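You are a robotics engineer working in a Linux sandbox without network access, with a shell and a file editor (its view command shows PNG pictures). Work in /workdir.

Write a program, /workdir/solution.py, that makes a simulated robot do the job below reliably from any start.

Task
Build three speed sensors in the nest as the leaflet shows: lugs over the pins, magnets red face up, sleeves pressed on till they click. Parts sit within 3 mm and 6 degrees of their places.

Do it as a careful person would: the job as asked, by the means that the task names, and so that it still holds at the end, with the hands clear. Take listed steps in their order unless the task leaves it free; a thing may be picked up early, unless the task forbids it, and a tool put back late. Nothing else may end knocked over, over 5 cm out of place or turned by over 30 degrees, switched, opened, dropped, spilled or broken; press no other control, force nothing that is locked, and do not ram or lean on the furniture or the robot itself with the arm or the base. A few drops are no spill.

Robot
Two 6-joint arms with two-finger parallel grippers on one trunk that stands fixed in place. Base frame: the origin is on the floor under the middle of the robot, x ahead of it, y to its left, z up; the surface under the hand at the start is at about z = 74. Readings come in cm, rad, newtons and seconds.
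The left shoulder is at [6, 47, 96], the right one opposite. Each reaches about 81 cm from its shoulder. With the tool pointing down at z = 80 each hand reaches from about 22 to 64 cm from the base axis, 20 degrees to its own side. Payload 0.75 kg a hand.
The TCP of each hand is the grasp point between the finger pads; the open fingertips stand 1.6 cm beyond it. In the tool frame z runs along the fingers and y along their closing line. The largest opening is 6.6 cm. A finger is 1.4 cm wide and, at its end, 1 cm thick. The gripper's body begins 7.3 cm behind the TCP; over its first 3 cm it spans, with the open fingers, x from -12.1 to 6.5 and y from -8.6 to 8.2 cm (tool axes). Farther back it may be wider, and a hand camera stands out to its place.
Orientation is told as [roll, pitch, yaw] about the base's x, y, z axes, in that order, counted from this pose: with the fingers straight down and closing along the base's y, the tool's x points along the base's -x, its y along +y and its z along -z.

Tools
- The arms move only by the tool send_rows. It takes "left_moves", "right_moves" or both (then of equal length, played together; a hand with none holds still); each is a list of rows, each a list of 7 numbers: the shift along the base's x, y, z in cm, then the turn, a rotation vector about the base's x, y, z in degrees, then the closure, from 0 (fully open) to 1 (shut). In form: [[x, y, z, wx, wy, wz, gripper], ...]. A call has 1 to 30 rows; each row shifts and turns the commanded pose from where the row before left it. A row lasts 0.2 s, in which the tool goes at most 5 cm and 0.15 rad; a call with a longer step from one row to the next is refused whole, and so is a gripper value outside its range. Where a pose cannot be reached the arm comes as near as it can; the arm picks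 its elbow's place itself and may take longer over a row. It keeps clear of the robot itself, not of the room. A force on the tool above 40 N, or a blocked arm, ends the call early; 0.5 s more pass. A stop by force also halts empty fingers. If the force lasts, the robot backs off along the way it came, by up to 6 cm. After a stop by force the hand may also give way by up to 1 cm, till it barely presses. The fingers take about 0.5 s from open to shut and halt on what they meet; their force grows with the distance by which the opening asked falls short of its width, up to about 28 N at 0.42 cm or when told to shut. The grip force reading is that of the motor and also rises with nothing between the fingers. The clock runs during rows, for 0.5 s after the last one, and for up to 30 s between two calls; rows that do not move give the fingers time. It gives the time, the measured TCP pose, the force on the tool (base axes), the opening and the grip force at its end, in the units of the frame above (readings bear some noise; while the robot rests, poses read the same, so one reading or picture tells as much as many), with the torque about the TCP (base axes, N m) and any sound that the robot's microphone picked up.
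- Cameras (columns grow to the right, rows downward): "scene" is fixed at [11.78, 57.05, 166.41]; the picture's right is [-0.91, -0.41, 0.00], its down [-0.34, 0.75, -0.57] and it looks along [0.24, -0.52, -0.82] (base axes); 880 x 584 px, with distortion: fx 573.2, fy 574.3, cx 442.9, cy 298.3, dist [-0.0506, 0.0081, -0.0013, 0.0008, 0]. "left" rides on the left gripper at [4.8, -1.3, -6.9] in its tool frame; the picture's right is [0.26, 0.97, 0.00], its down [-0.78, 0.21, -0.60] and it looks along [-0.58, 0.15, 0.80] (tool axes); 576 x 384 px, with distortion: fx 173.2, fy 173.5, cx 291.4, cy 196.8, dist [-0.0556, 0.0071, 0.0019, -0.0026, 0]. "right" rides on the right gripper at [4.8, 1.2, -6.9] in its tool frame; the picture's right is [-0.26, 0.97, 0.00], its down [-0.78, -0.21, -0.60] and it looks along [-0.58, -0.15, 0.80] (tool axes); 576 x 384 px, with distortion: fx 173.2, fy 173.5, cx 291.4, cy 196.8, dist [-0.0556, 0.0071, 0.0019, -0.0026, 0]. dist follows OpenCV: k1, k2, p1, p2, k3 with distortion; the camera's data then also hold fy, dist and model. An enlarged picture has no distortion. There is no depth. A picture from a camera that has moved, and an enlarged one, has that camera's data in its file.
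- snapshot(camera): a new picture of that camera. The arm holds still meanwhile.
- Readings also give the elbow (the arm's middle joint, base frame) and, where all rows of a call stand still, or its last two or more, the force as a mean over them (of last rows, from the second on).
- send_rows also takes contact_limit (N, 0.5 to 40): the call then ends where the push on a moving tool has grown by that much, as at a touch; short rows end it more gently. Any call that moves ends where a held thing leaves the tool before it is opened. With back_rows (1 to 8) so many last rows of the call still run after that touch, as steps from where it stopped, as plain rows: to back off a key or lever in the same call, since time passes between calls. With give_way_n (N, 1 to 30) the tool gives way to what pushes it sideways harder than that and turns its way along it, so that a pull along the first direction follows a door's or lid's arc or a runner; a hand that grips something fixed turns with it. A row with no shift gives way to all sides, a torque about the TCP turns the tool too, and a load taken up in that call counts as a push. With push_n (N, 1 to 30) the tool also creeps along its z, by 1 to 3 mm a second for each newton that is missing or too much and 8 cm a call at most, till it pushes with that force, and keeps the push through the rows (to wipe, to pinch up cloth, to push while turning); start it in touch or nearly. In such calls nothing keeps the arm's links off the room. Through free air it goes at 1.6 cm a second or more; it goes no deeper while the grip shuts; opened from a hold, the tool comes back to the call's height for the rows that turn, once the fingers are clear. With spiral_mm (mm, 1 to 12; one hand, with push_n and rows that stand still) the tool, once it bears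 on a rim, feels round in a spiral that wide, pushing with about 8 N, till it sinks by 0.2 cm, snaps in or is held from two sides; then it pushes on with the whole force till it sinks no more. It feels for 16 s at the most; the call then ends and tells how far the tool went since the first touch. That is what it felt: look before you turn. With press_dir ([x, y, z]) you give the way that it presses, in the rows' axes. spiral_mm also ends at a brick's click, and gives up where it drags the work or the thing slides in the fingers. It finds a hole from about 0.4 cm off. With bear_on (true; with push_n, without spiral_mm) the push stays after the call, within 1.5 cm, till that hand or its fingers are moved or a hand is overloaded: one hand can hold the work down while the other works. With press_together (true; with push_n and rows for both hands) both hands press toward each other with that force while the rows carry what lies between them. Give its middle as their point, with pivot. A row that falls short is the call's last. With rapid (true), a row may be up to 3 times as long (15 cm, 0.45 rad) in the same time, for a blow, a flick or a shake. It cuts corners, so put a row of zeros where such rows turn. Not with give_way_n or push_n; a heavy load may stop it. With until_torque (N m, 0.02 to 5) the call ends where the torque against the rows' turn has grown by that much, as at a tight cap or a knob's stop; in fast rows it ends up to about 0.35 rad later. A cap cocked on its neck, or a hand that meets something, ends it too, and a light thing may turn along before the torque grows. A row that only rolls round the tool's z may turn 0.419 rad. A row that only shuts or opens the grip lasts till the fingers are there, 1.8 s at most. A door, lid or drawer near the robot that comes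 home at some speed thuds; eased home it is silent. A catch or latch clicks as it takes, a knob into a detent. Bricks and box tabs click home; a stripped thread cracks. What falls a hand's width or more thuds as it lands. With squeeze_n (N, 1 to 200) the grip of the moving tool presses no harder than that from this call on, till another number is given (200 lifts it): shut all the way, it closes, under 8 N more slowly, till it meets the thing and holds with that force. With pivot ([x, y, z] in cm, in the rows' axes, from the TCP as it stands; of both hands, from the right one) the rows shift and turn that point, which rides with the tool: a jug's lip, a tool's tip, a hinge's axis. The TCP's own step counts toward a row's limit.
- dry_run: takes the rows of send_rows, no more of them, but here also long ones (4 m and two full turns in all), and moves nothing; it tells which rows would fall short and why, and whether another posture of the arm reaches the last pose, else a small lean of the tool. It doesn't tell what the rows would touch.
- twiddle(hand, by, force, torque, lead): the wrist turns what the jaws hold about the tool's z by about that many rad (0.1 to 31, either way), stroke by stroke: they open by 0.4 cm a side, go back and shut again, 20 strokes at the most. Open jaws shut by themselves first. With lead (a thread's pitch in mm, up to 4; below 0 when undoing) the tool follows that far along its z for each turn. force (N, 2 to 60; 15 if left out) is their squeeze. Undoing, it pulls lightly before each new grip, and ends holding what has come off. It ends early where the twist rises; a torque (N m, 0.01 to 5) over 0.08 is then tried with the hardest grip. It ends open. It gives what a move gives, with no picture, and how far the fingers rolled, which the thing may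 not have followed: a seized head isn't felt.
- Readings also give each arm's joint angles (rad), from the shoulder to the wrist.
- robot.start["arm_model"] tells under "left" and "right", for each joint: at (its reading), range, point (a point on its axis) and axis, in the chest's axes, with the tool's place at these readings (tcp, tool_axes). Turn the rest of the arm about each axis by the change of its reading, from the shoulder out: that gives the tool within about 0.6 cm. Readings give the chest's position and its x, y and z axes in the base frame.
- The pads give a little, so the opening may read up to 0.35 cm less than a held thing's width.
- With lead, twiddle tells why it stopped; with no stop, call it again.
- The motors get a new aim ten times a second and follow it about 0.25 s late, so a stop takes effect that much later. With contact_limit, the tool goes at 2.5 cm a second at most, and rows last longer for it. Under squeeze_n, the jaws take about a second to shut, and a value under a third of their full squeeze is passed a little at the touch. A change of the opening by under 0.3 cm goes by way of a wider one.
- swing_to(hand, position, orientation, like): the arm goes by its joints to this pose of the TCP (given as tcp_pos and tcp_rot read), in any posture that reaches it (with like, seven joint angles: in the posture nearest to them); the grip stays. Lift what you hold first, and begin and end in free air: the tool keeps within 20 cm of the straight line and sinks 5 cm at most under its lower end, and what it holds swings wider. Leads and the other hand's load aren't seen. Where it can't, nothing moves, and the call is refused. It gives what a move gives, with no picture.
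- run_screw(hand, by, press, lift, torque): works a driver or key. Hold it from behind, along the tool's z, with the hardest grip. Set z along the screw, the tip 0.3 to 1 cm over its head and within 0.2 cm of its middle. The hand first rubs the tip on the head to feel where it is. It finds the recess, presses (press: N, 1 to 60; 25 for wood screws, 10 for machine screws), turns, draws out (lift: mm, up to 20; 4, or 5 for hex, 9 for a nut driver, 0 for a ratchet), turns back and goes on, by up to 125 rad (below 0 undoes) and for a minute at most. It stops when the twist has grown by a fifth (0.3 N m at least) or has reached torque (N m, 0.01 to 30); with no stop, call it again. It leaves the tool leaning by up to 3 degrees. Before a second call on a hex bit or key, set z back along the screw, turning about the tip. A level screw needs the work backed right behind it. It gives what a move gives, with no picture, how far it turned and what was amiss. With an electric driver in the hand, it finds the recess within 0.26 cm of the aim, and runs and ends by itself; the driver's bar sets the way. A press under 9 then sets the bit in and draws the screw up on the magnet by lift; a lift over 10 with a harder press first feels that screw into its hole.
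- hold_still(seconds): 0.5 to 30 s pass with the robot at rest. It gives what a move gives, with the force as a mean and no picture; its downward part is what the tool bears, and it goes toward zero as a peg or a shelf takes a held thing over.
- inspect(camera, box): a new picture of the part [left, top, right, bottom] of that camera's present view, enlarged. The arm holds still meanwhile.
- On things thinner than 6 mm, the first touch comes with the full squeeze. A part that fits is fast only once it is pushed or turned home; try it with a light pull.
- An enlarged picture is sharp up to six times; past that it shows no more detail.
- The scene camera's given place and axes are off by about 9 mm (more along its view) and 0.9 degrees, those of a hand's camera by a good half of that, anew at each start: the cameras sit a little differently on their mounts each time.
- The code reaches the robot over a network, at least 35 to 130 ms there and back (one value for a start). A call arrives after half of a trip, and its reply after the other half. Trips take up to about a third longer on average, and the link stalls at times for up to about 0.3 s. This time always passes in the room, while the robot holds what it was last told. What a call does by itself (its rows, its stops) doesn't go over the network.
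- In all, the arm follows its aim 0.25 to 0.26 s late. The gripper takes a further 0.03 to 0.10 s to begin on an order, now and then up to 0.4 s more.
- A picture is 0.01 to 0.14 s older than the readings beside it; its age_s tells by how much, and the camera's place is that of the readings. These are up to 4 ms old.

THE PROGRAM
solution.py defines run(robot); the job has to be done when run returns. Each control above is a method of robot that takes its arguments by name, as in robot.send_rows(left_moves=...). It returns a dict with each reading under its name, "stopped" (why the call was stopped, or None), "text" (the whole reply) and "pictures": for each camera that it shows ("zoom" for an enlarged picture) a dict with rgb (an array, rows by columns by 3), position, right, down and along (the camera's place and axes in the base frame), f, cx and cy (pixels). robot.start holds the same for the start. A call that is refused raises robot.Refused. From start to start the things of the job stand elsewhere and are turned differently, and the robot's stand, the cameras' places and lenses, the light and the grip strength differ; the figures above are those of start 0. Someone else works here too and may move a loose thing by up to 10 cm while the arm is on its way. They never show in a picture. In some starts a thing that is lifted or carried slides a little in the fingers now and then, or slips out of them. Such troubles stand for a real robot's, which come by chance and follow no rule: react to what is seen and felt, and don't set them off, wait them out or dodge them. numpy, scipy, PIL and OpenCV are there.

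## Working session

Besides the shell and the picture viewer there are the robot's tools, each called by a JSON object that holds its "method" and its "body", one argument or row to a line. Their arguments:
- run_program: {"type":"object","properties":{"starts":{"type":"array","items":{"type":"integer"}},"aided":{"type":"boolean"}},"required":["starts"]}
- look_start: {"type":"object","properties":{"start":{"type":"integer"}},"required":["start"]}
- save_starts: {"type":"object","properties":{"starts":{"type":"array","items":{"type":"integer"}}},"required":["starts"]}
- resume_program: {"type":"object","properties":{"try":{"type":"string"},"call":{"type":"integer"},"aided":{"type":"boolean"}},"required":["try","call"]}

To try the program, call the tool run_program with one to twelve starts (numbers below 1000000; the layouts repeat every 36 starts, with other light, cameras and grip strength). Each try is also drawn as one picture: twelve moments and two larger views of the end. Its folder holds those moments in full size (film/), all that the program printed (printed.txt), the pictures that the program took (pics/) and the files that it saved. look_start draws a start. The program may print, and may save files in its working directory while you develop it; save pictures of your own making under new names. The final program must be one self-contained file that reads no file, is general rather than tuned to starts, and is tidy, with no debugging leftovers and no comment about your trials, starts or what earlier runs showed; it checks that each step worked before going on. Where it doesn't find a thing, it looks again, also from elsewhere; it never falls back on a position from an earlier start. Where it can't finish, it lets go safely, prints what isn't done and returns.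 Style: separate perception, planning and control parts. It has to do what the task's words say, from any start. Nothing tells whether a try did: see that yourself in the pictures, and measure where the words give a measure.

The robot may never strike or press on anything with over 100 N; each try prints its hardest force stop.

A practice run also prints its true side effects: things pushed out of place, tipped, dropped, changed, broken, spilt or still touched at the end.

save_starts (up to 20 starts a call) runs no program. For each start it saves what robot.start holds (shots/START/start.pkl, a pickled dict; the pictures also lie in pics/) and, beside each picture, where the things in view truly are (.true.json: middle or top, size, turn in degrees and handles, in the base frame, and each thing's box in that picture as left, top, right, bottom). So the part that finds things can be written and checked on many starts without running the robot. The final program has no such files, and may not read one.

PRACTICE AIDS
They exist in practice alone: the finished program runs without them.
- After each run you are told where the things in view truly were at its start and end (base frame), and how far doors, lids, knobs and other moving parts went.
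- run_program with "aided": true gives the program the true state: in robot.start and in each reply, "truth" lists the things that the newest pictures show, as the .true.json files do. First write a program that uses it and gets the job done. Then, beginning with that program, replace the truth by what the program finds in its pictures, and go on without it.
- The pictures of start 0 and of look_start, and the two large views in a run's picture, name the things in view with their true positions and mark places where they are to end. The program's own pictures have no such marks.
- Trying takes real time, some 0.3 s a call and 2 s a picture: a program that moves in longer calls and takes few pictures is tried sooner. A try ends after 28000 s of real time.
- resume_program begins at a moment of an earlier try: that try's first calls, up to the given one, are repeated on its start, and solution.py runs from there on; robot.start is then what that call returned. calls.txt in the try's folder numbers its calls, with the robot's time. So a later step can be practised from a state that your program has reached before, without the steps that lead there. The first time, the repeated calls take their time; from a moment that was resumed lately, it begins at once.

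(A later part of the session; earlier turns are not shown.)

```bash
cd /workdir && cat src/i_job.py
```

```text
# ======================================================================================
# THE JOB
# ======================================================================================

class GiveUp(Exception):
    """The job cannot go on."""


class Bench:
    """What is known of the things on the table."""

    def __init__(self):
        self.nest, self.leaflet, self.boards, self.loose = None, None, [], []
        self.built, self.table = [[] for _ in POCKETS], None

    def station(self, index):
        return self.nest.T @ pose(None, POCKETS[index] * EY)

    def stacks(self, without=None):
        return [Thing(kind.solid, seats(kind, self.station(index))[0], kind)
                for index, kinds in enumerate(self.built) if index != without for kind in kinds]

    def plates(self):
        return [thing for thing in (self.nest, *self.boards) if thing]

    def solids(self, without=None):
        things = [self.leaflet, *self.loose, *self.stacks(without)]
        return [thing for thing in things if thing and thing is not without]

    def terrain(self, without=None):
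        """The terrain, leaving out one loose part or the stack of one station."""
        return Terrain(self.plates() + self.solids(without))

    def waiting(self, kind):
        """The stations that lack a kind of part."""
        return [index for index, kinds in enumerate(self.built) if kind not in kinds]

    def next_kind(self):
        return next((kind for kind in KINDS if self.waiting(kind)), None)

    def parts(self, kind):
        return [thing for thing in self.loose if thing.kind is kind]

    def lacking(self):
        return [kind for kind in KINDS if len(self.parts(kind)) < len(self.waiting(kind))]

    def add(self, part):
        self.loose = [thing for thing in self.loose if norm(thing.middle - part.middle) > 1.2] + [part]

    def spots(self, terrain):
        """Free places on the table between the arms, each with a cost for lack of room."""
        x, y = grid(np.arange(22, 58, 1.0), np.arange(-36, 36.5, 1.0))
        places = np.c_[x, y, np.full(len(x), TABLE)]
        free = cv2.distanceTransform((terrain.layers[0] < TABLE + 0.1).astype(np.uint8), cv2.DIST_L2, 5)
        inland = cv2.distanceTransform(self.table, cv2.DIST_L2, 5)[Mosaic.cells(places)] * Mosaic.CELL
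        room = np.minimum(free[terrain.cells(places)] * terrain.CELL, inland)
        merit, spots = np.minimum(room, 5) - 0.03 * np.abs(y) - 0.02 * x - 99 * (room < 2.6), []
        while len(spots) < 12 and merit.max() > -9:
            best = merit.argmax()
            spots.append((places[best], 0.5 * max(4.5 - room[best], 0)))
            merit[np.linalg.norm(places - places[best], axis=1) < 6] = -99
        return spots

    def recheck(self, view, without):
        """Brings the neighbours of what a view is aimed at into line with that view."""
        for thing in self.plates() + self.loose:
            if thing is not without and thing.solid.distance(apply(inv(thing.T), view.target)) < 5:
                fit = track([view], thing, 0.6, (0.4, 0.4, 0.02, 0.002, 0.002, 0.02))
                if fit.merit > 0.4 and fit.count > 25:
                    thing.T = fit.T


class Scout:
    """Moves the hands about in free air, and finds things with their cameras."""

    def __init__(self, robot):
        self.arms = [Arm(robot, side) for side in SHOULDERS]
        self.bench, self.active = Bench(), None

    def park(self, arm):
        home = pose(tool_axes(0.0), [31, arm.shoulder[1], 102])
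        arm.travel(route(arm, self.bench.terrain(), home))
        self.active = None

    def bring(self, arm, tool, load=None, terrain=None):
        """Takes a hand to a pose above the parts, the other hand being out of the way."""
        if self.active not in (None, arm):
            self.park(self.active)
        self.active = arm
        arm.travel(route(arm, terrain or self.bench.terrain(), tool, load))

    def look(self, point, distance, slant, half, others=(), terrain=None):
        """A view of a point, by whichever hand is better placed; None if neither can see it."""
        terrain, options = terrain or self.bench.terrain(), []
        for arm in self.arms:
            tool, cost = best_viewpoint(arm, terrain, point, distance, slant, others)
            options.append((cost + 0.03 * norm(point - arm.shoulder) + 0.5 * (arm is not self.active), arm, tool))
        _, arm, tool = min(options, key=lambda option: option[0])
        if tool is None:
            return None
        self.bring(arm, tool, terrain=terrain)
        arm.open(FULL_OPENING)
        return arm.view(point, half)

    def check_cameras(self):
        for arm in self.arms:
            self.park(arm)
        for arm in self.arms:
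            for attempt in range(6):
                if attempt:
                    arm.glide(shifted(arm.tool, [2, -0.04 * arm.shoulder[1], -2]))
                arm.open(FULL_OPENING - 0.8 * (attempt % 3))
                picture = arm.enlarge(FINGERTIP - 0.5 * UP, 4.1)
                mount = fit_mount(picture, arm.width, arm.stated_mount)
                if mount is not None:
                    arm.mount, arm.gains = mount, white_balance(picture["rgb"])
                    break
            else:
                raise GiveUp(f"the {arm.side} camera does not make out its own fingers")
            arm.open(FULL_OPENING)

    def find_nest(self):
        views = []
        for x, y in [(44, 0), (44, -10), (44, 10), (52, 0), (36, 0), (44, -20), (44, 20)] * 2:
            point = np.array([x, y, NEST_TOP])
            views.append(self.look(point, 32, 0.3, 15, views[-3:]))
            T = views[-1] and fit_nest(views[-1], pose(None, point), 11)
            if T is not None:
                self.bench.nest = Thing(NEST, levelled(T, NEST_TOP))
                return
        raise GiveUp("the nest is nowhere to be seen")

    def calibrate(self):
        """Learns both arms' errors from many views of the nest."""
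        sightings, nest = {side: [] for side in SHOULDERS}, self.bench.nest
        for arm in sorted(self.arms, key=lambda arm: arm is not self.active):
            seen, tried = sightings[arm.side], [arm.q]
            while len(seen) < 12 and len(tried) <= 30:
                terrain, point = self.bench.terrain(), apply(nest.T, [-0.8, 0, 0])
                self.bring(arm, novel_viewpoint(arm, terrain, point, tried), terrain=terrain)
                view = arm.view(point, 11)
                tried.append(view.q)
                T = fit_nest(view, nest.T, 6 if len(seen) < 6 else 2.5)
                if T is not None:
                    seen.append((view.q, arm.mount @ inv(view.T) @ T))
                    if len(seen) in (1, 3, 6, 12) or len(tried) > 20:
                        nest.T, calibrations = fit_calibrations(sightings)
                        for each in self.arms:
                            each.calibration = calibrations.get(each.side, each.calibration)
            if len(seen) < 6:
                raise GiveUp(f"the {arm.side} camera does not make out the nest")

    def overview(self, points, slant):
        terrain = self.bench.terrain()
        views = (self.look(np.array([x, y, TABLE]), 30, slant, 13, terrain=terrain) for x, y in points)
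        return [view for view in views if view]

    def survey(self, shift=0.0, slant=0.0):
        """Looks over the whole table for the fixtures and the parts."""
        bench, side = self.bench, self.active.shoulder[1] / 47 if self.active else 1
        rows = [(x, side * y + shift) for k, y in enumerate((46, 28, 10, -8, -26, -44))
                for x in (31, 47, 63)[::(-1) ** k]]
        views, spent = self.overview(rows, slant), []
        for y in (0, 18, -18, 9, -9, None):
            T = fit_leaflet([view for view in views if view.target[0] > 55 and abs(view.target[1]) < 36])
            if T is not None:
                bench.leaflet = Thing(LEAFLET, T)
            if bench.leaflet or y is None:
                break
            views += self.overview([(66, y)], 0.7)
        for _ in range(8):
            mosaic = Mosaic(views)
            bench.table = mosaic.table()
            share, place = mosaic.peak(mosaic.mean(mosaic.unseen() * (self.region() > 0), 2), spent, 8)
            if share < 0.5:
                break
            spent.append(place)
            views += self.overview([place[:2]], slant)
        found = mosaic.boards([thing for thing in (bench.nest, bench.leaflet) if thing])
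        bench.boards = found + [old for old in bench.boards if all(old.solid is not new.solid for new in found)]
        self.examine(mosaic, 40)

    def region(self):
        """For each cell of the table, how easily a hand reaches it, from 0 to 1."""
        places = Mosaic.places()
        reach = np.min([np.linalg.norm((places - shoulder)[..., :2], axis=-1) for shoulder in SHOULDERS.values()], 0)
        region = self.bench.table * (reach < 72) * ramp(reach, 78, 60)
        if self.bench.leaflet:
            local = apply(inv(self.bench.leaflet.T), places)
            region *= (local[..., 0] < 0) | (np.abs(local[..., 1]) > 22)
        return region.astype(np.float32)

    def examine(self, mosaic, tries):
        """Takes a close look at what a mosaic hints at, clear and near hints first, till no part is lacking."""
        bench, region, spent = self.bench, self.region(), []
        while bench.lacking() and len(spent) < tries:
            hints = mosaic.hints(bench.plates(), bench.solids(), region > 0) * region
            away = np.linalg.norm(Mosaic.places() - (self.active or self.arms[0]).tool[:3, 3], axis=-1)
            summits = (hints > 0.2) & (hints == cv2.dilate(hints, disc(4)))
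            worth, place = mosaic.peak(summits * np.minimum(hints, 0.9) / (1 + away / 300), spent, 2.2)
            if worth == 0:
                break
            spent.append(place)
            self.identify(place)

    def identify(self, place):
        bench, views, terrain = self.bench, [], self.bench.terrain()
        floors = Terrain(bench.plates()).floors(place)
        point, kinds = np.r_[place[:2], floors[0] + 1], [kind for kind in KINDS if bench.waiting(kind)]
        for count in (2, 3):
            while len(views) < count:
                views.append(self.look(point, 19, 0.45, 4.6, views, terrain))
                if views[-1] is None:
                    return
            fit, kind = identify(views, point, floors, kinds)
            if fit.merit > 0.55 or fit.merit < 0.25:
                break
            point = apply(fit.T, kind.solid.middle)
        if fit.merit > (0.4 if kind and kind.solid.marks else 0.52):
            part = Thing(kind.solid, righted(kind, fit.T), kind)
            if -1.8 < terrain.gap(part) < 0.8:
                bench.add(part)

    def search(self, kind, last_seen):
        """Looks for lacking parts, first where one was last seen and then everywhere."""
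        if last_seen is not None:
            x, y = last_seen[:2]
            self.examine(Mosaic(self.overview([(x - 4, y - 6), (x + 4, y + 6)], 0.2)), 6)
        for shift, slant in ((-6, 0.35), (3, 0.6)):
            if kind in self.bench.lacking():
                self.survey(shift, slant)

    def gauge(self, index):
        """The pose of the top part of a station, and how far that is above its seat; None if it is not there."""
        bench, views = self.bench, []
        station, stack = bench.station(index), bench.built[index]
        for slant in (0.65, 0.5, 0.8):
            views.append(self.look(apply(station, [-0.5, 0, 2.4]), 17, slant, 4.2, views))
            if views[-1] is None:
                break
            head = fit_station(views[-1], station, stack)
            fit = fit_top(views[-1], head.T, stack) if stack[1:] else head
            if head.merit > 0.3 and fit.merit > 0.42:
                return fit.T, fit.T[2, 3] - (head.T if stack[1:] else station)[2, 3] - stack[-1].seat
        return None


class Job:
    """Builds the sensors, one kind of part after the other."""
    SEATED = 0.2        # how far above its seat a part may seem to be

    def __init__(self, robot):
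        self.scout = Scout(robot)
        self.arms, self.bench = self.scout.arms, self.scout.bench
        self.unchecked, self.snapped, self.last_seen, self.carried = set(), set(), None, None

    def prepare(self):
        for step in (self.scout.check_cameras, self.scout.find_nest, self.scout.calibrate, self.scout.survey):
            if not any(self.attempt(step) for _ in range(3)):
                raise GiveUp("the arms cannot move freely")

    def build(self):
        steps = 0
        while self.unchecked or self.bench.next_kind():
            steps += 1
            if steps > 80:
                raise GiveUp("there have been too many setbacks")
            self.attempt(self.advance)

    def check(self):
        """Looks at all sensors once more, and mends what is amiss."""
        self.unchecked.update(range(len(POCKETS)))
        self.build()

    def finish(self):
        if self.scout.active and not any(self.attempt(self.scout.park, self.scout.active) for _ in range(3)):
            print("The hand could not be taken clear of the work.")
        for index, stack in enumerate(self.bench.built):
            lacking = [kind.name for kind in KINDS if kind not in stack]
            state = f"lacks {', '.join(lacking)}" if lacking else "is unchecked" if index in self.unchecked else "is built"
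            print(f"Sensor {index + 1} {state}.")

    def attempt(self, step, *arguments):
        """Takes a step, beginning with empty hands in free air; tells whether it went without a setback."""
        try:
            self.clear_hand()
            step(*arguments)
        except Setback as setback:
            print("Setback:", setback)
            return False
        return True

    def clear_hand(self):
        arm = self.scout.active
        if arm and arm.grip is not None:
            part, index, held = self.carried
            self.rise(arm, self.load(part.kind, held))
            stop = self.detour(part, index).best_stop(arm, held, arm.grip + GRIP_ROOM, to_seat=False)
            self.put_down(arm, part.kind, held, stop[0] if stop else part.T)
        elif arm:
            if not arm.opening:
                arm.open(arm.width + GRIP_ROOM)
            self.rise(arm)

    def advance(self):
        """Checks a station that has been worked on, or else takes the next part one step on."""
        if self.unchecked:
            index = min(self.unchecked)
            self.review(index)
            return self.unchecked.remove(index)
        kind = self.bench.next_kind()
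        if kind in self.bench.lacking():
            self.scout.search(kind, self.last_seen)
        if not self.bench.parts(kind):
            raise GiveUp(f"a {kind.name} is nowhere to be seen")
        self.move(*self.choose(kind))

    def review(self, index):
        """Presses home a station's top part if it stands proud, and strikes off what is not in its place."""
        stack, presses = self.bench.built[index], 0
        while stack:
            T, lift = self.scout.gauge(index) or (None, np.inf)
            if lift < self.SEATED and (stack[-1] is not SLEEVE or index in self.snapped or presses):
                return
            if presses < 2 and lift < stack[-1].mouth - stack[-1].seat - 0.4:
                presses += 1
                self.press(index, lift, T[:3, 2])
                continue
            kind, self.last_seen = stack.pop(), self.bench.station(index)[:3, 3]
            print(f"Sensor {index + 1}: the {kind.name} is not in its place.")
            if T is not None:
                return self.bench.add(Thing(kind.solid, T, kind))

    def choose(self, kind):
        """The next part, its station and its journey."""
        bench = self.bench
        parts, stations = bench.parts(kind), bench.waiting(kind)
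        journeys = {index: Journey(self.arms, bench.terrain(index), kind, bench.station(index)) for index in stations}
        costs = {}
        for part in parts:
            terrain = bench.terrain(part)
            for index in stations:
                costs[part, index] = min(journeys[index].best_grasp(terrain, terrain.settled(part)).cost, 12)
        count = min(len(parts), len(stations))
        pairings = [list(zip(some, places)) for some in itertools.combinations(parts, count)
                    for places in itertools.permutations(stations, count)]
        part, index = min(min(pairings, key=lambda pairs: sum(map(costs.get, pairs))), key=costs.get)
        if costs[part, index] < 7:
            return part, index, journeys[index]
        return part, index, self.detour(part, index)

    def detour(self, part, index):
        bench = self.bench
        terrain = Terrain(bench.plates() + [thing for thing in bench.solids(index) if thing is not part])
        return Journey(self.arms, terrain, part.kind, bench.station(index), rests(part, bench.spots(terrain)))

    def move(self, part, index, journey):
        """Takes a part one step on: into its seat, or to a rest from which that can be reached."""
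        try:
            arm, held = self.pick(part, index, journey)
            for aside in (0, 0, 1, 2, 3):
                opening = arm.grip + GRIP_ROOM
                stop = journey.best_stop(arm, held, opening) or self.detour(part, index).best_stop(arm, held, opening)
                T, is_seat = stop or (part.T, False)
                if not is_seat:
                    return self.put_down(arm, part.kind, held, T)
                T = shifted(T, 0.08 * bool(aside) * direction(aside * 120 * DEG))
                if self.insert(arm, part.kind, held, T, index):
                    return
                held = self.carried[2]
            self.unchecked.add(index)
            raise Setback(f"the {part.kind.name} does not go in")
        except Lost:
            self.last_seen = self.scout.active.tool[:3, 3]
            near = norm((self.last_seen - self.bench.station(index)[:3, 3])[:2]) < 3.5
            if near and index in self.bench.waiting(part.kind):
                self.enter(part.kind, index)
            raise

    def enter(self, kind, index):
        """Notes that a part may now be in its seat."""
        self.bench.built[index].append(kind)
        self.unchecked.add(index)

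    def confirm(self, part, views):
        fit = track(views, part, 1.0, (0.5, 0.5, 0.15, 0.03, 0.03, 0.2))
        if fit.merit < 0.33:
            self.bench.loose.remove(part)
            raise Setback(f"a {part.kind.name} is not where it was seen")
        part.T = righted(part.kind, fit.T)

    def pick(self, part, index, journey):
        """Grips and lifts a part; gives the arm and the part's pose in the tool's frame."""
        bench, self.last_seen = self.bench, part.middle
        terrain = bench.terrain(part)
        grasp = journey.best_grasp(terrain, terrain.settled(part))
        if not np.isfinite(grasp.cost):
            bench.loose.remove(part)
            raise Setback(f"no grip on a {part.kind.name} leads to its place")
        arm = grasp.arm
        self.scout.bring(arm, peek(arm, terrain, hover_over(part.T @ grasp.tool, FULL_OPENING), part.middle))
        views = [arm.view(part.middle, 4.5)]
        self.confirm(part, views)
        bench.recheck(views[0], part)
        terrain = bench.terrain(part)
        grasp = journey.best_grasp(terrain, terrain.settled(part), grasp)
        if not np.isfinite(grasp.cost):
            raise Setback("there is no room for the fingers")
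        arm.open(grasp.diameter + GRIP_ROOM)
        self.scout.bring(arm, hover_over(part.T @ grasp.tool, arm.width))
        arm.glide(shifted(part.T @ grasp.tool, 3.4 * UP))
        self.confirm(part, views + [arm.view(part.middle, part.solid.radius + 0.8)])
        if arm.line_up(terrain.settled(part) @ grasp.tool, 0.15) > 0.35:
            raise Setback(f"the fingers do not get to the {part.kind.name}")
        arm.close()
        bench.loose.remove(part)
        if not -0.5 < arm.width - grasp.diameter < 0.45:
            arm.open(max(arm.width + 0.6, grasp.diameter + GRIP_ROOM))
            raise Setback(f"the fingers did not close on the {part.kind.name}")
        arm.grip, self.carried = arm.width, (part, index, inv(arm.tool) @ part.T)
        self.rise(arm, self.load(part.kind, self.carried[2]))
        return arm, self.in_hand(arm)

    @staticmethod
    def load(kind, held):
        return apply(held, kind.solid.creases[::5, :3])

    @staticmethod
    def rise(arm, load=None):
        hover = hover_over(arm.tool, arm.width, load)
        if hover[2, 3] > arm.tool[2, 3] + 1:
            arm.glide(hover)

    def in_hand(self, arm):
        """Where the carried part now sits in the tool's frame, as the hand's camera sees it."""
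        part, index, held = self.carried
        view = arm.view(apply(arm.tool @ held, part.solid.middle), part.solid.radius + 0.4)
        fit = fit_held(view, part.kind, view.T @ inv(arm.mount), held)
        if fit.merit > 0.3:
            self.carried = (part, index, arm.mount @ inv(view.T) @ fit.T)
        return self.carried[2]

    def let_go(self, arm):
        arm.bear(0)
        arm.open(arm.width + GRIP_ROOM)

    def put_down(self, arm, kind, held, T):
        self.scout.bring(arm, hover_over(T @ inv(held), arm.width, self.load(kind, held)), self.load(kind, held))
        held = self.in_hand(arm)
        tool = T @ inv(held)
        arm.line_up(shifted(tool, 0.35 * UP), 0.5)
        arm.lower(shifted(tool, -0.4 * UP), clear=0.6, patience=0.4)
        self.bench.add(Thing(kind.solid, arm.tool @ held, kind))
        self.let_go(arm)

    def find_station(self, arm, index, tool, load=None):
        """Takes a hand over a station, turned as in `tool`, and finds the pose of the station's
        pocket or, once that is in, of its head."""
        bench = self.bench
        station, stack, terrain = bench.station(index), bench.built[index], bench.terrain()
        point = apply(station, [-0.8, 0, 1.2 if stack else 0])
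        self.scout.bring(arm, peek(arm, terrain, hover_over(tool, arm.width, load), point, load), load, terrain)
        view = arm.view(point, 3.6 if stack else 5.0)
        if stack:
            fit = fit_station(view, station, stack)
        else:
            fit = track([view], bench.nest, 0.8, (0.5, 0.5, 0.15, 0.004, 0.004, 0.02))
        if fit.merit < 0.3:
            self.unchecked.add(index)
            raise Setback(f"sensor {index + 1} does not look as it should")
        return fit.T if stack else fit.T @ pose(None, POCKETS[index] * EY)

    def insert(self, arm, kind, planned, seat, index):
        """Lowers the carried part into its seat and lets go; tells whether it went in."""
        on_station, mouth = inv(self.bench.station(index)) @ seat, kind.mouth - kind.seat
        station = self.find_station(arm, index, seat @ inv(planned), self.load(kind, planned))
        held = self.in_hand(arm)
        if angle(held[:3, 2], planned[:3, 2]) > 4 * DEG:
            return False
        tool, load = station @ on_station @ inv(held), self.load(kind, held)
        front = apply(held, kind.solid.middle[2] * UP) - kind.solid.half[2] * tool[2, :3]
        if arm.line_up(shifted(tool, (mouth + 0.25) * UP), 0.1, front) > 0.25:
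            return False
        arm.snapped = False
        lift = arm.ease_in(tool, mouth, front)
        if lift > self.SEATED:
            now = self.in_hand(arm)
            lift = apply(arm.tool @ now - tool @ held, kind.solid.middle)[2]
        if lift > (mouth - 0.5 if kind.round else 0.3) and abs(arm.width - arm.grip) < 0.4:
            self.rise(arm, load)
            return False
        self.enter(kind, index)
        if kind is SLEEVE:
            self.snap(arm, index, 8)
        self.let_go(arm)
        return True

    def snap(self, arm, index, force):
        arm.push_till_snap(force)
        if arm.snapped:
            self.snapped.add(index)

    def press(self, index, lift, axis):
        """Pushes the top part of a station home with the fingertips."""
        bench = self.bench
        kind, station = bench.built[index][-1], bench.station(index)
        height, opening = kind.face
        point = apply(station, (kind.seat + height) * UP)
        arm, tool = best_press(self.arms, bench.terrain(index), point, opening, axis)
        self.scout.bring(arm, hover_over(tool, arm.width))
        arm.open(opening)
        tool = self.find_station(arm, index, tool) @ inv(station) @ tool
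        arm.line_up(shifted(tool, (lift + 0.5) * UP), 0.15)
        arm.snapped = False
        arm.ease_in(tool, lift + 0.2, FINGERTIP)
        if kind is SLEEVE:
            self.snap(arm, index, 24)
        self.rise(arm)


def run(robot):
    job = Job(robot)
    try:
        job.prepare()
        job.build()
        job.check()
    except GiveUp as reason:
        print("Not finished:", reason)
    job.finish()
```

```bash
cd /workdir && cat dev/hooks.py && cat dev/mock.py && ls runs dev
```

```text
# ---------------- development hooks ----------------
import pickle,sys,time,traceback,os
np.set_printoptions(precision=2,suppress=True,linewidth=200)
class Dev:
    calls=0;clock=0;pics=0;views=[];fits=[];steps=[];log=None;truth=None;job=None
def say(*a):
    print(f'[{Dev.calls} {Dev.clock:.0f}s]',*a,file=Dev.log,flush=True)
class Spy:
    def __init__(s,robot): s.r=robot;s.start=robot.start;s.Refused=robot.Refused
    def __getattr__(s,name):
        def call(**kw):
            r=getattr(s.r,name)(**kw);Dev.calls+=1;Dev.clock=r.get('clock',Dev.clock);Dev.pics+=len(r['pictures'])
            if r.get('truth'): Dev.truth=r['truth']
            if name!='inspect':
                Dev.steps.append((Dev.calls,kw,{k:v for k,v in r.items() if k not in('pictures','text','truth')}))
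                extra=[l for l in r['text'].split('\n') if any(w in l.lower() for w in('sound','click','thud','hear','short'))]
                if r['stopped'] or extra: say('   !!',r['stopped'],extra)
            return r
        return call
def short(T,solid=None):
    p=T[:3,3] if solid is None else apply(T,solid.middle)
    return f'{p} tilt {angle(T[:3,2],UP)/DEG:.1f} yaw {heading(T[:3,0])/DEG:.0f}'
def hook(owner,name,after=None,before=None):
    f=owner[name] if isinstance(owner,dict) else getattr(owner,name)
    def g(*a,**k):
        if before: before(*a,**k)
        r=f(*a,**k)
        if after: after(r,*a,**k)
        return r
    if isinstance(owner,dict): owner[name]=g
    else: setattr(owner,name,g)
def _view(v,arm,point,half):
    v.n=Dev.pics;Dev.views.append(dict(n=v.n,call=Dev.calls,side=arm.side,T=v.T,f=v.f,c=v.centre,fingers=v.fingers,target=point,gains=arm.gains,mount=arm.mount,width=arm.width,by=sys._getframe(2).f_code.co_name))
def _name(solid): return next((k.name for k in KINDS if k.solid.creases is solid.creases),'nest' if solid is NEST else 'other')
def _fit(tag,views,solid,fit,T0=None):
    Dev.fits.append(dict(tag=tag,views=[v.n for v in views],solid=_name(solid),bodies=solid.bodies,T=fit.T,T0=T0,edges=fit.edges,colour=fit.colour,count=fit.count,call=Dev.calls))
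    d='' if T0 is None else f'moved {apply(fit.T,solid.middle)-apply(T0,solid.middle)} {difference(fit.T,T0)[3:]/DEG}'
    say(f'  #{len(Dev.fits)-1} {tag} {_name(solid)} e{fit.edges:.2f} c{fit.colour:.2f} n{fit.count}',short(fit.T,solid) if T0 is None else d)
G=globals()
hook(Arm,'view',_view)
hook(G,'identify',lambda r,views,place,*a:_fit('identify',views,r[1].solid,r[0]) if r[1] else say('  identify nothing',place))
hook(G,'track',lambda r,views,thing,*a:_fit(sys._getframe(2).f_code.co_name,views,thing.solid,r,thing.T))
hook(G,'fit_held',lambda r,view,kind,tool,held:_fit('held',[view],kind.solid,r,tool@held))
hook(G,'fit_mount',lambda r,p,o,m:say('mount',None if r is None else difference(r,m)*[1,1,1,57,57,57]))
hook(G,'fit_nest',lambda r,v,g,rad:r is None and say('nest missed',v.n))
hook(G,'fit_leaflet',lambda r,v:say('leaflet',None if r is None else short(r)))
hook(Mosaic,'boards',lambda r,*a:say('boards',[short(b.T) for b in r]))
hook(Scout,'calibrate',lambda r,s:say('nest',short(s.bench.nest.T),[(a.calibration.offsets*1e3).round() for a in s.arms]))
hook(Journey,'best_stop',lambda r,j,arm,held,o,**k:say('  stop',r and (short(r[0]),bool(r[1]))))
def _rt(a,v): o=direction(a.q[0]);return (10*np.array([v@o,v@np.cross(UP,o)])).round(1)
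def _lower(r,a,g,point=FINGERTIP,clear=0,patience=1):
    say(f'  {"lowered" if clear else "lined"}: left {r:.2f} rt {_rt(a,a.offset(g,point))} turn {(difference(a.tool,g)[3:]/DEG).round(1)} Fz {a.reply[a.side+"_wrist_force"][2]}',*Dev.trace);Dev.trace=[]
hook(Arm,'lower',_lower)
Dev.trace=[]
hook(Arm,'sink',None,lambda a,d,m,p:Dev.trace.append(_rt(a,m) if m.any() else f'z{apply(a.tool,p)[2]:.2f}'))
hook(Arm,'close',lambda r,a:say('  closed',a.width,a.reply[a.side+'_finger_force']))
hook(Arm,'bear',lambda r,a,F,*x,**k:F>0 and say('  bear',round(F),apply(a.tool,FINGERTIP),a.reply[a.side+'_wrist_force']))
hook(G,'fit_top',lambda r,v,head,stack:_fit('top',[v],stack[-1].solid,r,head@pose(None,stack[-1].seat*UP)))
hook(Scout,'gauge',lambda r,s,i:say('  gauge',i,r and round(r[1],2)))
def _grasp(r,j,terrain,T,near=None):
    if sys._getframe(2).f_code.co_name=='pick':
        W=T@r.tool;say(f'  grasp {r.arm.side} cost {r.cost:.1f} d {r.diameter} lean {np.arcsin(-W[2,0])/DEG:.0f} az {heading(W[:3,1])/DEG-90:.0f} q {inverse(r.arm.shoulder,W)}')
hook(Journey,'best_grasp',_grasp)
hook(Job,'move',None,lambda j,part,index,jo:say('MOVE',part.kind.name,short(part.T,part.solid),'to',index,'stops',len(jo.stops)))
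def _state(job):
    kind=job.bench.next_kind()
    if job.unchecked or not kind: return
    robots=[a.robot for a in job.arms]
    for a in job.arms: a.robot=None
    pickle.dump(dict(arms=[{k:(v.__dict__ if k=='calibration' else v) for k,v in a.__dict__.items()} for a in job.arms],active=job.scout.active and job.scout.active.side,
        nest=job.bench.nest.T,leaflet=job.bench.leaflet and job.bench.leaflet.T,boards=[(BOARDS.index(b.solid),b.T) for b in job.bench.boards],loose=[(KINDS.index(t.kind),t.T) for t in job.bench.loose],
        built=[[KINDS.index(k) for k in b] for b in job.bench.built],table=job.bench.table,last=job.last_seen,snapped=job.snapped),open(f'state{Dev.calls}.pkl','wb'))
    for a,r in zip(job.arms,robots): a.robot=r
    say('STATE',kind.name)
hook(Job,'advance',None,_state)
def _setback(*a,**k):
    Dev.bad+=1
    if Dev.bad>Dev.limit: raise GiveUp('dev limit')
Dev.bad=0;Dev.limit=8
hook(Job,'attempt',lambda r,j,step,*a:r or step.__name__=='park' or _setback())
def restore(job,path):
    S=pickle.load(open(path,'rb'));b=job.bench
    for a,d in zip(job.arms,S['arms']):
        a.calibration.__dict__.update(d['calibration']);a.__dict__.update({k:v for k,v in d.items() if k not in('robot','calibration')})
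        if a.side==S['active']: job.scout.active=a
    b.nest=Thing(NEST,S['nest']);b.leaflet=None if S['leaflet'] is None else Thing(LEAFLET,S['leaflet']);b.boards=[Thing(BOARDS[i],T) for i,T in S['boards']]
    b.loose=[Thing(KINDS[i].solid,T,KINDS[i]) for i,T in S['loose']];b.built=[[KINDS[i] for i in k] for k in S['built']];b.table=S['table'];job.last_seen=S['last'];job.snapped=S.get('snapped',set())
_print=print
def print(*a,**k):
    _print(*a,**k)
    if 'file' not in k: say('>>',*a)
_run=run
def run(robot):
    Dev.log=open('log.txt','w');t0=time.process_time()
    if RESUME:
        Dev.calls=RESUME[1];Job.prepare=lambda j:restore(j,f'/workdir/runs/{RESUME[0]}/state{RESUME[1]}.pkl')
        if 'left' not in robot.start['pictures']:
            st=pickle.load(open('/workdir/shots/0/start.pkl','rb'));robot.start.update({k:v for k,v in st.items() if k not in robot.start or k=='pictures'})
    try: _run(Spy(robot))
    except Exception: say(traceback.format_exc());_print(traceback.format_exc()[-600:])
    say('END cpu',round(time.process_time()-t0));pickle.dump((Dev.views,Dev.fits,Dev.steps),open('log.pkl','wb'))
exec(open('/workdir/dev/core.py').read())
rng=np.random.default_rng(0)
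class Mock:
    class Refused(Exception): pass
    def __init__(s):
        s.start=pickle.load(open('/workdir/shots/0/start.pkl','rb'));s.q={};s.c={};s.n=0
        for h in SH:
            s.q[h]=inverse(SH[h],pose(Rotation.from_euler('xyz',s.start[h+'_tcp_rot']).as_matrix()@DOWN,s.start[h+'_tcp_pos']));s.c[h]=shifted(forward(SH[h],s.q[h]-Arm.SAG*joint_loads(SH[h],s.q[h])),rng.normal(0,.2,3))
        s.k=rng.normal(1,.12,6)
    def send_rows(s,squeeze_n,**kw):
        s.n+=1;r=dict(s.start,stopped=None,text='');(k,rows),=kw.items();h=k[:-6]
        for row in rows:
            assert norm(row[:3])<5 and norm(row[3:6])*DEG<.15
            s.c[h]=nudged(s.c[h],np.r_[row[:3],np.array(row[3:6])*DEG]);a=inverse(SH[h],nudged(s.c[h],rng.normal(0,1,6)*[.03,.03,.04,.001,.001,.001]));L=joint_loads(SH[h],s.q[h])
            d=(Arm.FRICTION[0]+Arm.FRICTION[1]*abs(L))*s.k;a=a+Arm.SAG*L;s.q[h]=np.clip(s.q[h],a-d,a+d)
        T=forward(SH[h],s.q[h]);r[h+'_tcp_pos']=T[:3,3];r[h+'_tcp_rot']=Rotation.from_matrix(T[:3,:3]@DOWN).as_euler('xyz');return r
if __name__=='__main__':
    m=Mock();arm=Arm(m,'right');ter=Terrain([]);E=[]
    T=forward(SH['right'],arm.q);print(difference(forward(SH['right'],arm.aim),T)[:3],rotvec(T[:3,:3].T@forward(SH['right'],arm.aim)[:3,:3])*1e3)
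    while len(E)<40:
        goal=pose(tool_axes(rng.uniform(-3,3),rng.uniform(-10,30)*DEG),[rng.uniform(30,50),rng.uniform(-30,8),rng.uniform(76,83)])
        if joint_room(inverse(arm.shoulder,goal))<0.05 or joint_room(inverse(arm.shoulder,shifted(goal,7*UP)))<0: continue
        arm.travel(route(arm,ter,shifted(goal,6*UP)));arm.glide(shifted(goal,5*UP));n=m.n;ok=arm.line_up(goal,.1);e=arm.offset(goal,FINGERTIP);n=m.n-n
        l=arm.lower(shifted(goal,-.9*UP),.95,7);o=direction(arm.q[0]);f=arm.offset(goal,FINGERTIP);E.append([ok,n,l,e@o,e@np.cross(UP,o),f@o,f@np.cross(UP,o),norm(difference(arm.tool,goal)[3:])/DEG]);arm.bear(5,.05);arm.bear(0);arm.glide(shifted(goal,6*UP))
    E=np.array(E,float);print(E.mean(0),E.std(0))
dev:
a1.py
a2.py
a3.py
a4.py
a5.py
base0.py
c1.py
cal2.pkl
cal3_12.pkl
cal3_16.pkl
cal3_5.pkl
calib.pkl
core.py
d1.py
d2.py
dims.pkl
e_data.py
exp_base.py
f0.py
f1.py
finger.pkl
h1.py
h2.py
h3.py
h4.py
h5.py
hooks.py
j1.py
j10.py
j11.py
j12.py
j2.py
j3.py
j4.py
j5.py
j6.py
j7.py
j8.py
j9.py
k1.py
k10.py
k11.py
k12.py
k13.py
k2.py
k3.py
k4.py
k5.py
k6.py
k7.py
k8.py
k9.py
kin.py
lint.py
mock.py
n1.py
n2.py
n3.py
n4.py
n5.py
n6.py
nestD.pkl
p1.py
p2.py
p3.py
plot.py
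r1.py
s1.py
s2.py
solution_018.py
src_018
st.py
t1.py
t2.py
util.py
v1.py
v2.py
vis0.py
x1.py
x2.py
x3.py
x4.py
x4a.py
x5.py
x5a.py
x6.py
x6a.py

runs:
002_start0
003_start4
004_start0
005_start0
005_start10
005_start13
006_start0
007_start12
007_start16
007_start5
008_start0
009_start0
010_start0
011_start10
011_start14
011_start18
011_start19
011_start4
011_start7
012_start0
013_start0
014_start0
015_start0
016_start0
017_start0
018_start0
018_start12
018_start15
018_start2
018_start5
018_start6
019_start0
019_start12
020_start0
020_start12
021_start0
021_start12
021_start5
```

```bash
cd /workdir && cat src/g_planning.py src/b_kin.py
```

```text
# ======================================================================================
# PLANNING: room to move, viewpoints, routes and grasps
# ======================================================================================

SAFE_HEIGHT = TABLE + 7.6       # above every part, also one that has not been seen


class Terrain:
    """The height of everything on the bench, widened by several margins."""
    CELL, CORNER, SHAPE = 0.2, np.array([-10.0, -80.0]), (560, 800)
    MARGINS = (0.0, 0.2, 0.6, 1.0, 1.6, 3.0)
    TIGHT = ((1, 0.08), (2, 0.3), (3, 0.8))     # for tips, fingers and body: margin's index, room below
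    EASY = ((2, 0.08), (3, 0.5), (4, 1.8))
    WIDE = ((4, 1.0), (4, 1.0), (5, 2.0))

    def __init__(self, things):
        x = self.CORNER[0] + self.CELL * np.arange(self.SHAPE[0], dtype=np.float32)[:, None]
        heights = (np.full(self.SHAPE, TABLE) + 11 * (x < 14)).astype(np.float32)       # with the robot's stand
        for shoulder in SHOULDERS.values():
            cv2.circle(heights, [int(k) for k in self.cells(shoulder)[::-1]], round(9 / self.CELL), 102, -1)
        for thing in things:
            points = apply(thing.T, thing.solid.surface)
            np.maximum.at(heights, self.cells(points), points[:, 2].astype(np.float32))
        self.layers = [heights]
        if not any(thing.solid is LEAFLET for thing in things):     # keep off wherever it may stand
            heights = np.maximum(heights, TABLE + np.clip(2 * (x - 54), 0, 27)).astype(np.float32)
        for step in np.diff(self.MARGINS):
            heights = cv2.dilate(heights, disc(round(step / self.CELL)))
            self.layers.append(heights)

    def cells(self, points):
        return tuple(np.clip(((points[..., k] - self.CORNER[k]) / self.CELL + 0.5).astype(np.int32),
                             0, self.SHAPE[k] - 1) for k in (0, 1))

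    def height(self, points, margin=0):
        return self.layers[margin][self.cells(points)]

    def room(self, tools, opening, needs, floor=TABLE, load=None):
        """By how much the hand, and a load of points, could sink at each of the tool poses."""
        groups = list(zip(hand_points(round(opening, 1)), needs))
        room = np.full(len(tools), np.inf)
        for points, (margin, below) in groups + ([] if load is None else [(load, needs[0])]):
            places = apply(tools, points)
            room = np.minimum(room, (places[..., 2] - np.maximum(self.height(places, margin), floor)).min(1) - below)
        return room

    def floors(self, place):
        """The heights on which a part near a place may stand, lowest first."""
        near = self.height(place + np.c_[(*grid(*[np.arange(-2, 2.1, 0.4)] * 2, [0.0]),)])
        levels, counts = np.unique(near.round(1), return_counts=True)
        return [float(level) for level in levels[counts >= min(8, counts.max())]]

    def gap(self, thing):
        """How far a part seems to float above what it stands on."""
        points = apply(thing.T, thing.solid.surface)
        return np.percentile(points[:, 2] - self.height(points), 0.3)

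    def settled(self, thing):
        """A part's pose, with the small error in its height taken out."""
        return shifted(thing.T, -np.clip(self.gap(thing), -0.3, 0.3) * UP)


def viewpoints(arm, terrain, point, distances):
    """Tool poses from which an arm's camera has a free view of a point: poses, joints, sight lines, costs."""
    turn, lean, aside, distance = grid(np.arange(-100, 101, 20) * DEG, np.arange(-20, 51, 10) * DEG,
                                       (-0.45, 0, 0.45), distances)
    R = tool_axes(heading(point - arm.shoulder) + turn, lean)
    rays = (R @ unit(np.c_[np.full(len(R), -0.16), aside, np.ones(len(R))])[..., None])[..., 0]
    tools = pose(R, point - rays * distance[:, None] - R @ arm.mount[:3, 3])
    q = inverse(arm.shoulder, tools)
    way = point - rays[:, None] * np.arange(5.0, 20)[:, None]
    good = (joint_room(q) > 0.03) & (rays[:, 2] < -0.6) & (terrain.height(way) < way[..., 2] - 2).all(1)
    good[good] = terrain.room(tools[good], FULL_OPENING, terrain.WIDE, SAFE_HEIGHT) > 0
    costs = 0.4 * np.abs(aside) + 2 * (distance / distances[0] - 1) + 0.2 * np.abs(q - arm.q).max(1)
    return tools[good], q[good], rays[good], costs[good]


def best_viewpoint(arm, terrain, point, distance, slant, others=()):
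    """A viewpoint about `slant` off the vertical that differs from other views, and its cost."""
    tools, _, rays, costs = viewpoints(arm, terrain, point, distance * np.array([1, 1.15, 1.35, 1.6]))
    if not len(tools):
        return None, np.inf
    costs = costs + 1.5 * np.abs(np.arccos(-rays[:, 2]) - slant)
    for view in others:
        costs += 4 * np.maximum(0.7 - np.arccos(np.clip(rays @ unit(point - view.eye), -1, 1)), 0)
    return tools[costs.argmin()], costs.min()


def novel_viewpoint(arm, terrain, point, earlier):
    """The viewpoint whose joint angles differ most from the earlier ones."""
    tools, q, rays, _ = viewpoints(arm, terrain, point, (23, 27, 32))
    gaps = np.linalg.norm((q[:, None] - np.array(earlier)) * [2, 2, 2, 1, 1.5, 0.6], axis=2).min(1)
    return tools[(gaps - 10 * (rays[:, 2] > -0.76)).argmax()]


def joint_line(corners):
    """Joint angles all along straight lines from corner to corner."""
    legs = [np.linspace(a, b, int(np.abs(b - a).max() / 0.025) + 2)[1:] for a, b in zip(corners, corners[1:])]
    return np.vstack([corners[0], *legs])


def route(arm, terrain, goal, load=None):
    """Joint angles along the way to a tool pose, higher and closer to the robot where need be."""
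    ends, best = (arm.tool, goal), (-np.inf, None)
    for rise, draw in ((0, 0), (2, 0), (4, 0), (4, 5), (8, 3), (8, 10), (14, 8), (14, 16), (22, 14)):
        vias = []
        for T in ends:
            outward = unit((T[:3, 3] - arm.shoulder) * [1, 1, 0])
            spare = np.clip((T[:3, 3] - arm.shoulder) @ outward - 36, 0, draw)
            vias.append(shifted(T, rise * UP - spare * outward))
        corners = inverse(arm.shoulder, np.array([ends[0], *vias, ends[1]]))
        corners[1:3] = np.clip(corners[1:3], JOINT_LOW, JOINT_HIGH) if rise else corners[[0, 3]]
        path = joint_line(corners)
        room = terrain.room(forward(arm.shoulder, path), arm.width, terrain.WIDE, SAFE_HEIGHT - 0.8, load)
        shortfall = room.min() - min(room[0], room[-1], 0)
        if shortfall > -0.15:
            return path
        best = max(best, (shortfall, path), key=lambda pair: pair[0])
    return best[1]


def hover_over(tool, opening, load=None):
    """A tool pose raised till the hand and its load are clear of all parts."""
    points = np.vstack([*hand_points(round(opening, 1)), *([] if load is None else [load])])
    return shifted(tool, max(SAFE_HEIGHT + 1.2 - apply(tool, points)[:, 2].min(), 0) * UP)


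def peek(arm, terrain, tool, point, load=None):
    """A tool pose moved level till the camera sees a point past the fingers."""
    ahead = unit(-tool[:3, 0] * [1, 1, 0])
    for _ in range(8):
        sight = apply(inv(tool), point) - arm.mount[:3, 3]
        further = shifted(tool, ahead)
        if np.arctan2(-sight[0], sight[2]) < 17 * DEG or joint_room(inverse(arm.shoulder, further)) < 0 \
                or terrain.room(further[None], arm.width, terrain.EASY, load=load)[0] < 0:
            break
        tool = further
    return tool


def work_costs(arm, terrain, tools, opening):
    """How awkward each tool pose is for fine work; infinite where it is out of reach or obstructed."""
    costs = np.full(len(tools), np.inf)
    rows = np.flatnonzero((tools[:, 2, 2] < -0.45) & (np.abs(tools[:, 2, 1]) < 0.6))
    q = inverse(arm.shoulder, tools[rows])
    rows, q = rows[joint_room(q) > 0], q[joint_room(q) > 0]
    good = joint_room(inverse(arm.shoulder, shifted(tools[rows], 7 * UP))) > -0.05
    good[good] = terrain.room(tools[rows[good]], opening, terrain.TIGHT) > 0
    rows, q = rows[good], q[good]
    cramped = terrain.room(tools[rows], opening, terrain.EASY) < 0
    costs[rows] = 1.5 * cramped + 2.5 * ramp(q[:, 2], 0.95, 0.5) + ramp(q[:, 4], 0.5, 0.22) \
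        + 2 * np.arccos(np.clip(-tools[rows, 2, 2], -1, 1)) ** 2 + 4 * np.abs(tools[rows, 2, 1]) \
        + 0.1 * np.abs(q[:, 5]) + 0.1 * np.abs(q[:, 3]) + 0.5 * np.maximum(tools[rows, 2, 0], 0)
    return costs


def best_press(arms, terrain, point, opening, axis):
    """The arm and the tool pose that best bring the fingertips down on the face of a part,
    one of them on its high side if its axis is tilted."""
    turn, lean = grid(np.arange(24) * 15 * DEG, np.arange(0, 41, 5) * DEG)
    R, corner = tool_axes(turn, lean), FINGERTIP + 0.5 * np.minimum(lean / 0.1, 1)[:, None] * EX
    tools = pose(R, point - (R @ corner[..., None])[..., 0])
    awry = np.abs(R[:, :, 1] @ np.cross(axis, UP))
    costs = np.array([work_costs(arm, terrain, tools, opening) + 2 * lean + 30 * awry for arm in arms])
    side, best = np.unravel_index(costs.argmin(), costs.shape)
    return arms[side], tools[best]


SPINS = pose(spin(2, np.arange(24) * 15 * DEG))
GRIP_ROOM = 1.2     # the fingers open this much wider than what they are to hold


@functools.cache
def grasps(kind):
    """Tool poses in a part's frame (spins x sorts), and for each sort the diameter held and a cost.

    All spins of a sort are equally good for a round part; for others each spin is a sort of its own.
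    """
    pitch, hold = grid(np.arange(-180, 180, 7.5) * DEG, np.arange(len(kind.holds)))
    height, diameter, cost = np.array(kind.holds)[hold].T
    R = tool_axes(0 * pitch, pitch)
    pad = FINGERTIP + np.c_[0.26 * np.sin(2 * pitch), 0 * pitch, -0.35 * np.sin(pitch) ** 4]
    on_axis = (height - 0.1 * np.cos(pitch) ** 3)[:, None] * UP
    tools = SPINS[:, None] @ pose(R, on_axis - (R @ pad[..., None])[..., 0])
    if kind.round:
        return tools, diameter, cost
    tools, diameter, cost = tools.reshape(-1, 4, 4), np.tile(diameter, len(SPINS)), np.tile(cost, len(SPINS))
    free = [kind.solid.distance(apply(T, np.vstack(hand_points(round(d + 0.3, 1))[:2]))).min() > 0.1
            for T, d in zip(tools, diameter)]
    return tools[None, free], diameter[free], cost[free]


def squared(kind, T, across):
    """The pose of a round part, turned about its own axis so that its y is nearest to `across`."""
    if not kind.round:
        return T
    return T @ pose(spin(2, heading(across @ T[:3, :3]) - np.pi / 2))


def grasp_costs(arm, terrain, kind, T):
    """The cost of each grasp (spins x sorts) on a part at pose T."""
    tools, diameters, _ = grasps(kind)
    costs = np.empty(tools.shape[:2])
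    for diameter in set(diameters):
        sorts = diameters == diameter
        costs[:, sorts] = work_costs(arm, terrain, (T @ tools[:, sorts]).reshape(-1, 4, 4),
                                     diameter + GRIP_ROOM).reshape(len(tools), -1)
    return costs


def flipped(kind, T):
    return T @ pose(spin(0, np.pi), 2 * kind.solid.middle[2] * UP)


def seats(kind, station):
    seat = station @ pose(None, kind.seat * UP)
    return [seat, flipped(kind, seat)] if kind.reversible else [seat]


def rests(part, spots):
    """Poses in which a part can be put down on the way, each with a cost."""
    kind, turns = part.kind, SPINS[::2, :3, :3]
    if kind.round:
        ways = [(np.eye(3), 0), (spin(0, np.pi), 0.5), *((R @ spin(1, np.pi / 2), 2) for R in turns)]
    else:
        ways = [(R, 0) for R in turns]
        lies_flat = apply(part.T, kind.solid.creases[:, :3])[:, 2].min() < TABLE + 0.4 and part.T[2, 2] < 0.8
        ways += [(R @ part.T[:3, :3], 2) for R in turns if lies_flat]
    return [(kind.solid.resting(R, spot, TABLE), 4 + cost + risk) for spot, cost in spots for R, risk in ways]


@dataclass
class Grasp:
    cost: float
    arm: object
    tool: np.ndarray        # in the part's frame
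    diameter: float


class Journey:
    """The cheapest ways for a part into its seat, by way of rests on the table if they are given.

    stops: the poses that it may be taken to; onward: for each, the cost from there to the seat.
    """

    def __init__(self, arms, terrain, kind, station, stopovers=()):
        self.arms, self.terrain, self.kind = arms, terrain, kind
        ends = seats(kind, station)
        self.stops, self.ends = np.array(ends + [T for T, _ in stopovers]), len(ends)
        extra = np.array([0.0] * len(ends) + [cost for _, cost in stopovers])
        tables = np.array([[grasp_costs(arm, terrain, kind, T).min(0) for T in self.stops] for arm in arms])
        self.onward = np.where(extra > 0, np.inf, 0)
        for _ in range(3):
            self.in_hand = (tables + self.onward[:, None]).min(1) + grasps(kind)[2]
            self.onward = np.where(extra > 0, extra + (tables + self.in_hand[:, None]).min((0, 2)), 0)

    def best_grasp(self, terrain, T, near=None):
        """The best grasp on a part at T, or the best one that is much like the grasp `near`."""
        tools, diameters, _ = grasps(self.kind)
        square = squared(self.kind, T, np.cross(UP, T[:3, 2]) + 1e-6 * EY)
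        tools, options = inv(T) @ square @ tools, []
        for arm, in_hand in zip(self.arms, self.in_hand):
            if near is None or near.arm is arm:
                costs = grasp_costs(arm, terrain, self.kind, square) + in_hand
                if near is not None:
                    costs += np.linalg.norm((tools - near.tool)[..., :3, :3], axis=(2, 3))
                best = np.unravel_index(costs.argmin(), costs.shape)
                options.append(Grasp(costs[best], arm, tools[best], diameters[best[1]]))
        return min(options, key=lambda grasp: grasp.cost)

    def best_stop(self, arm, held, opening, to_seat=True):
        """Where to take a part that sits at `held` in the tool's frame: its pose there, and whether
        that is its seat; None if there is no such place."""
        grasp = inv(squared(self.kind, held, EY))
        turns = SPINS if self.kind.round else SPINS[:1]
        tools = (self.stops[:, None] @ turns @ grasp).reshape(-1, 4, 4)
        costs = work_costs(arm, self.terrain, tools, opening) + np.repeat(self.onward, len(turns))
        costs[:0 if to_seat else self.ends * len(turns)] = np.inf
        best = costs.argmin()
        return (tools[best] @ held, best // len(turns) < self.ends) if np.isfinite(costs[best]) else None


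# ======================================================================================
# KINEMATICS
# ======================================================================================

SHOULDERS = {"left": np.array([6.0, 47, 96]), "right": np.array([6.0, -47, 96])}
UPPER_ARM, FOREARM, HAND = np.hypot(6.0, 30.0), 30.0, 20.0
ARM_BEND = np.arctan2(30.0, 6.0)
FLANGE = np.array([[0, 0, 1], [0, 1, 0], [-1, 0, 0.0]])
DOWN = np.diag([-1.0, 1.0, -1.0])
JOINT_LOW = np.array([-2.6, -1.5, 0.55, -2.6, 0.22, -2.85])     # clear of stops and singular postures
JOINT_HIGH = np.array([2.6, 1.15, 2.9, 2.6, 2.12, 2.85])


def spin(axis, angles):
    """Rotation matrices about the x, y or z axis (0, 1, 2), for any array of angles."""
    angles = np.asarray(angles, float)
    R = np.zeros(angles.shape + (3, 3))
    i, j = (axis + 1) % 3, (axis + 2) % 3
    R[..., axis, axis] = 1
    R[..., i, i] = R[..., j, j] = np.cos(angles)
    R[..., j, i] = np.sin(angles)
    R[..., i, j] = -np.sin(angles)
    return R


def tool_axes(azimuth, lean=0.0):
    """The tool pointing down, hand camera away from `azimuth`, fingers leaning towards it."""
    return spin(2, azimuth) @ spin(1, -np.asarray(lean)) @ DOWN


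def forward(shoulder, q):
    """Tool poses for joint angles q (..., 6)."""
    upper = spin(2, q[..., 0]) @ spin(1, q[..., 1])
    fore = upper @ spin(1, q[..., 2] - np.pi / 2)
    hand = fore @ spin(0, q[..., 3]) @ spin(1, q[..., 4]) @ spin(0, q[..., 5])
    return pose(hand @ FLANGE, shoulder + upper @ [6.0, 0, 30] + FOREARM * fore[..., 0] + HAND * hand[..., 0])


def inverse(shoulder, T):
    """Joint angles, elbow up, for tool poses T (..., 4, 4); out of reach the arm is stretched."""
    w = T[..., :3, 3] - HAND * T[..., :3, 2] - shoulder
    span = np.linalg.norm(w, axis=-1)
    rise = np.arcsin(w[..., 2] / span)
    spread = (UPPER_ARM ** 2 - FOREARM ** 2) / span
    q0 = np.arctan2(w[..., 1], w[..., 0])
    q1 = ARM_BEND - rise - np.arccos(np.clip((span + spread) / (2 * UPPER_ARM), -1, 1))
    slope = np.arccos(np.clip((span - spread) / (2 * FOREARM), -1, 1)) - rise
    M = np.swapaxes(spin(2, q0) @ spin(1, slope), -1, -2) @ T[..., :3, :3] @ FLANGE.T
    return np.stack([q0, q1, np.pi / 2 + slope - q1, np.arctan2(M[..., 1, 0], -M[..., 2, 0]),
                     np.arccos(np.clip(M[..., 0, 0], -1, 1)),
                     np.arctan2(M[..., 0, 1], M[..., 0, 2])], -1)


def joint_room(q):
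    """How far (rad) the joints are inside their comfortable ranges; below 0 outside."""
    return np.minimum(q - JOINT_LOW, JOINT_HIGH - q).min(-1)


def joint_loads(shoulder, q):
    """The pull of the hand's weight on each joint, in units of a usual load."""
    heights = forward(shoulder, q[..., None, :] + 1e-4 * np.eye(7, 6, -1))[..., 2, :] @ [-2, 0, -10, 1]
    return (heights[..., :1] - heights[..., 1:]) / 1e-4 / [30, 30, 30, 10, 10, 2]


class Calibration:
    """What lies between an arm's joint readings and the true place of its tool.

    The values, in units of their usual size: joint offsets, joint sag under load, a small shift
    and turn at the flange, and the height of the stand.
    """
    USUAL = np.r_[0.02, 0.01, 0.01, 0.05, 0.05, 0.05, 1e-5, 0.003, 0.003, 0.004, 0.004, 0.002,
                  [0.15] * 3, [0.005] * 3, 0.15]

    def __init__(self, shoulder, values=0.0):
        self.offsets, self.sag, flange, lift = np.split(values * self.USUAL, [6, 12, 18])
        self.shoulder, self.flange = shoulder + lift * UP, nudged(np.eye(4), flange)

    def errors(self, q):
        return self.offsets + self.sag * joint_loads(self.shoulder, q)

    def tool(self, q):
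        return forward(self.shoulder, q + self.errors(q)) @ self.flange

    def slopes(self, q, point):
        """How a point in the tool's frame shifts, and how the tool turns, with each joint (columns)."""
        poses = self.tool(q + 1e-4 * np.eye(7, 6, -1)) @ pose(None, point)
        return difference(poses[1:], poses[0]).T / 1e-4

    def joints(self, T):
        """The joint readings at which the tool truly is at T."""
        q = inverse(self.shoulder, T @ inv(self.flange))
        return q - self.errors(q - self.offsets)
```

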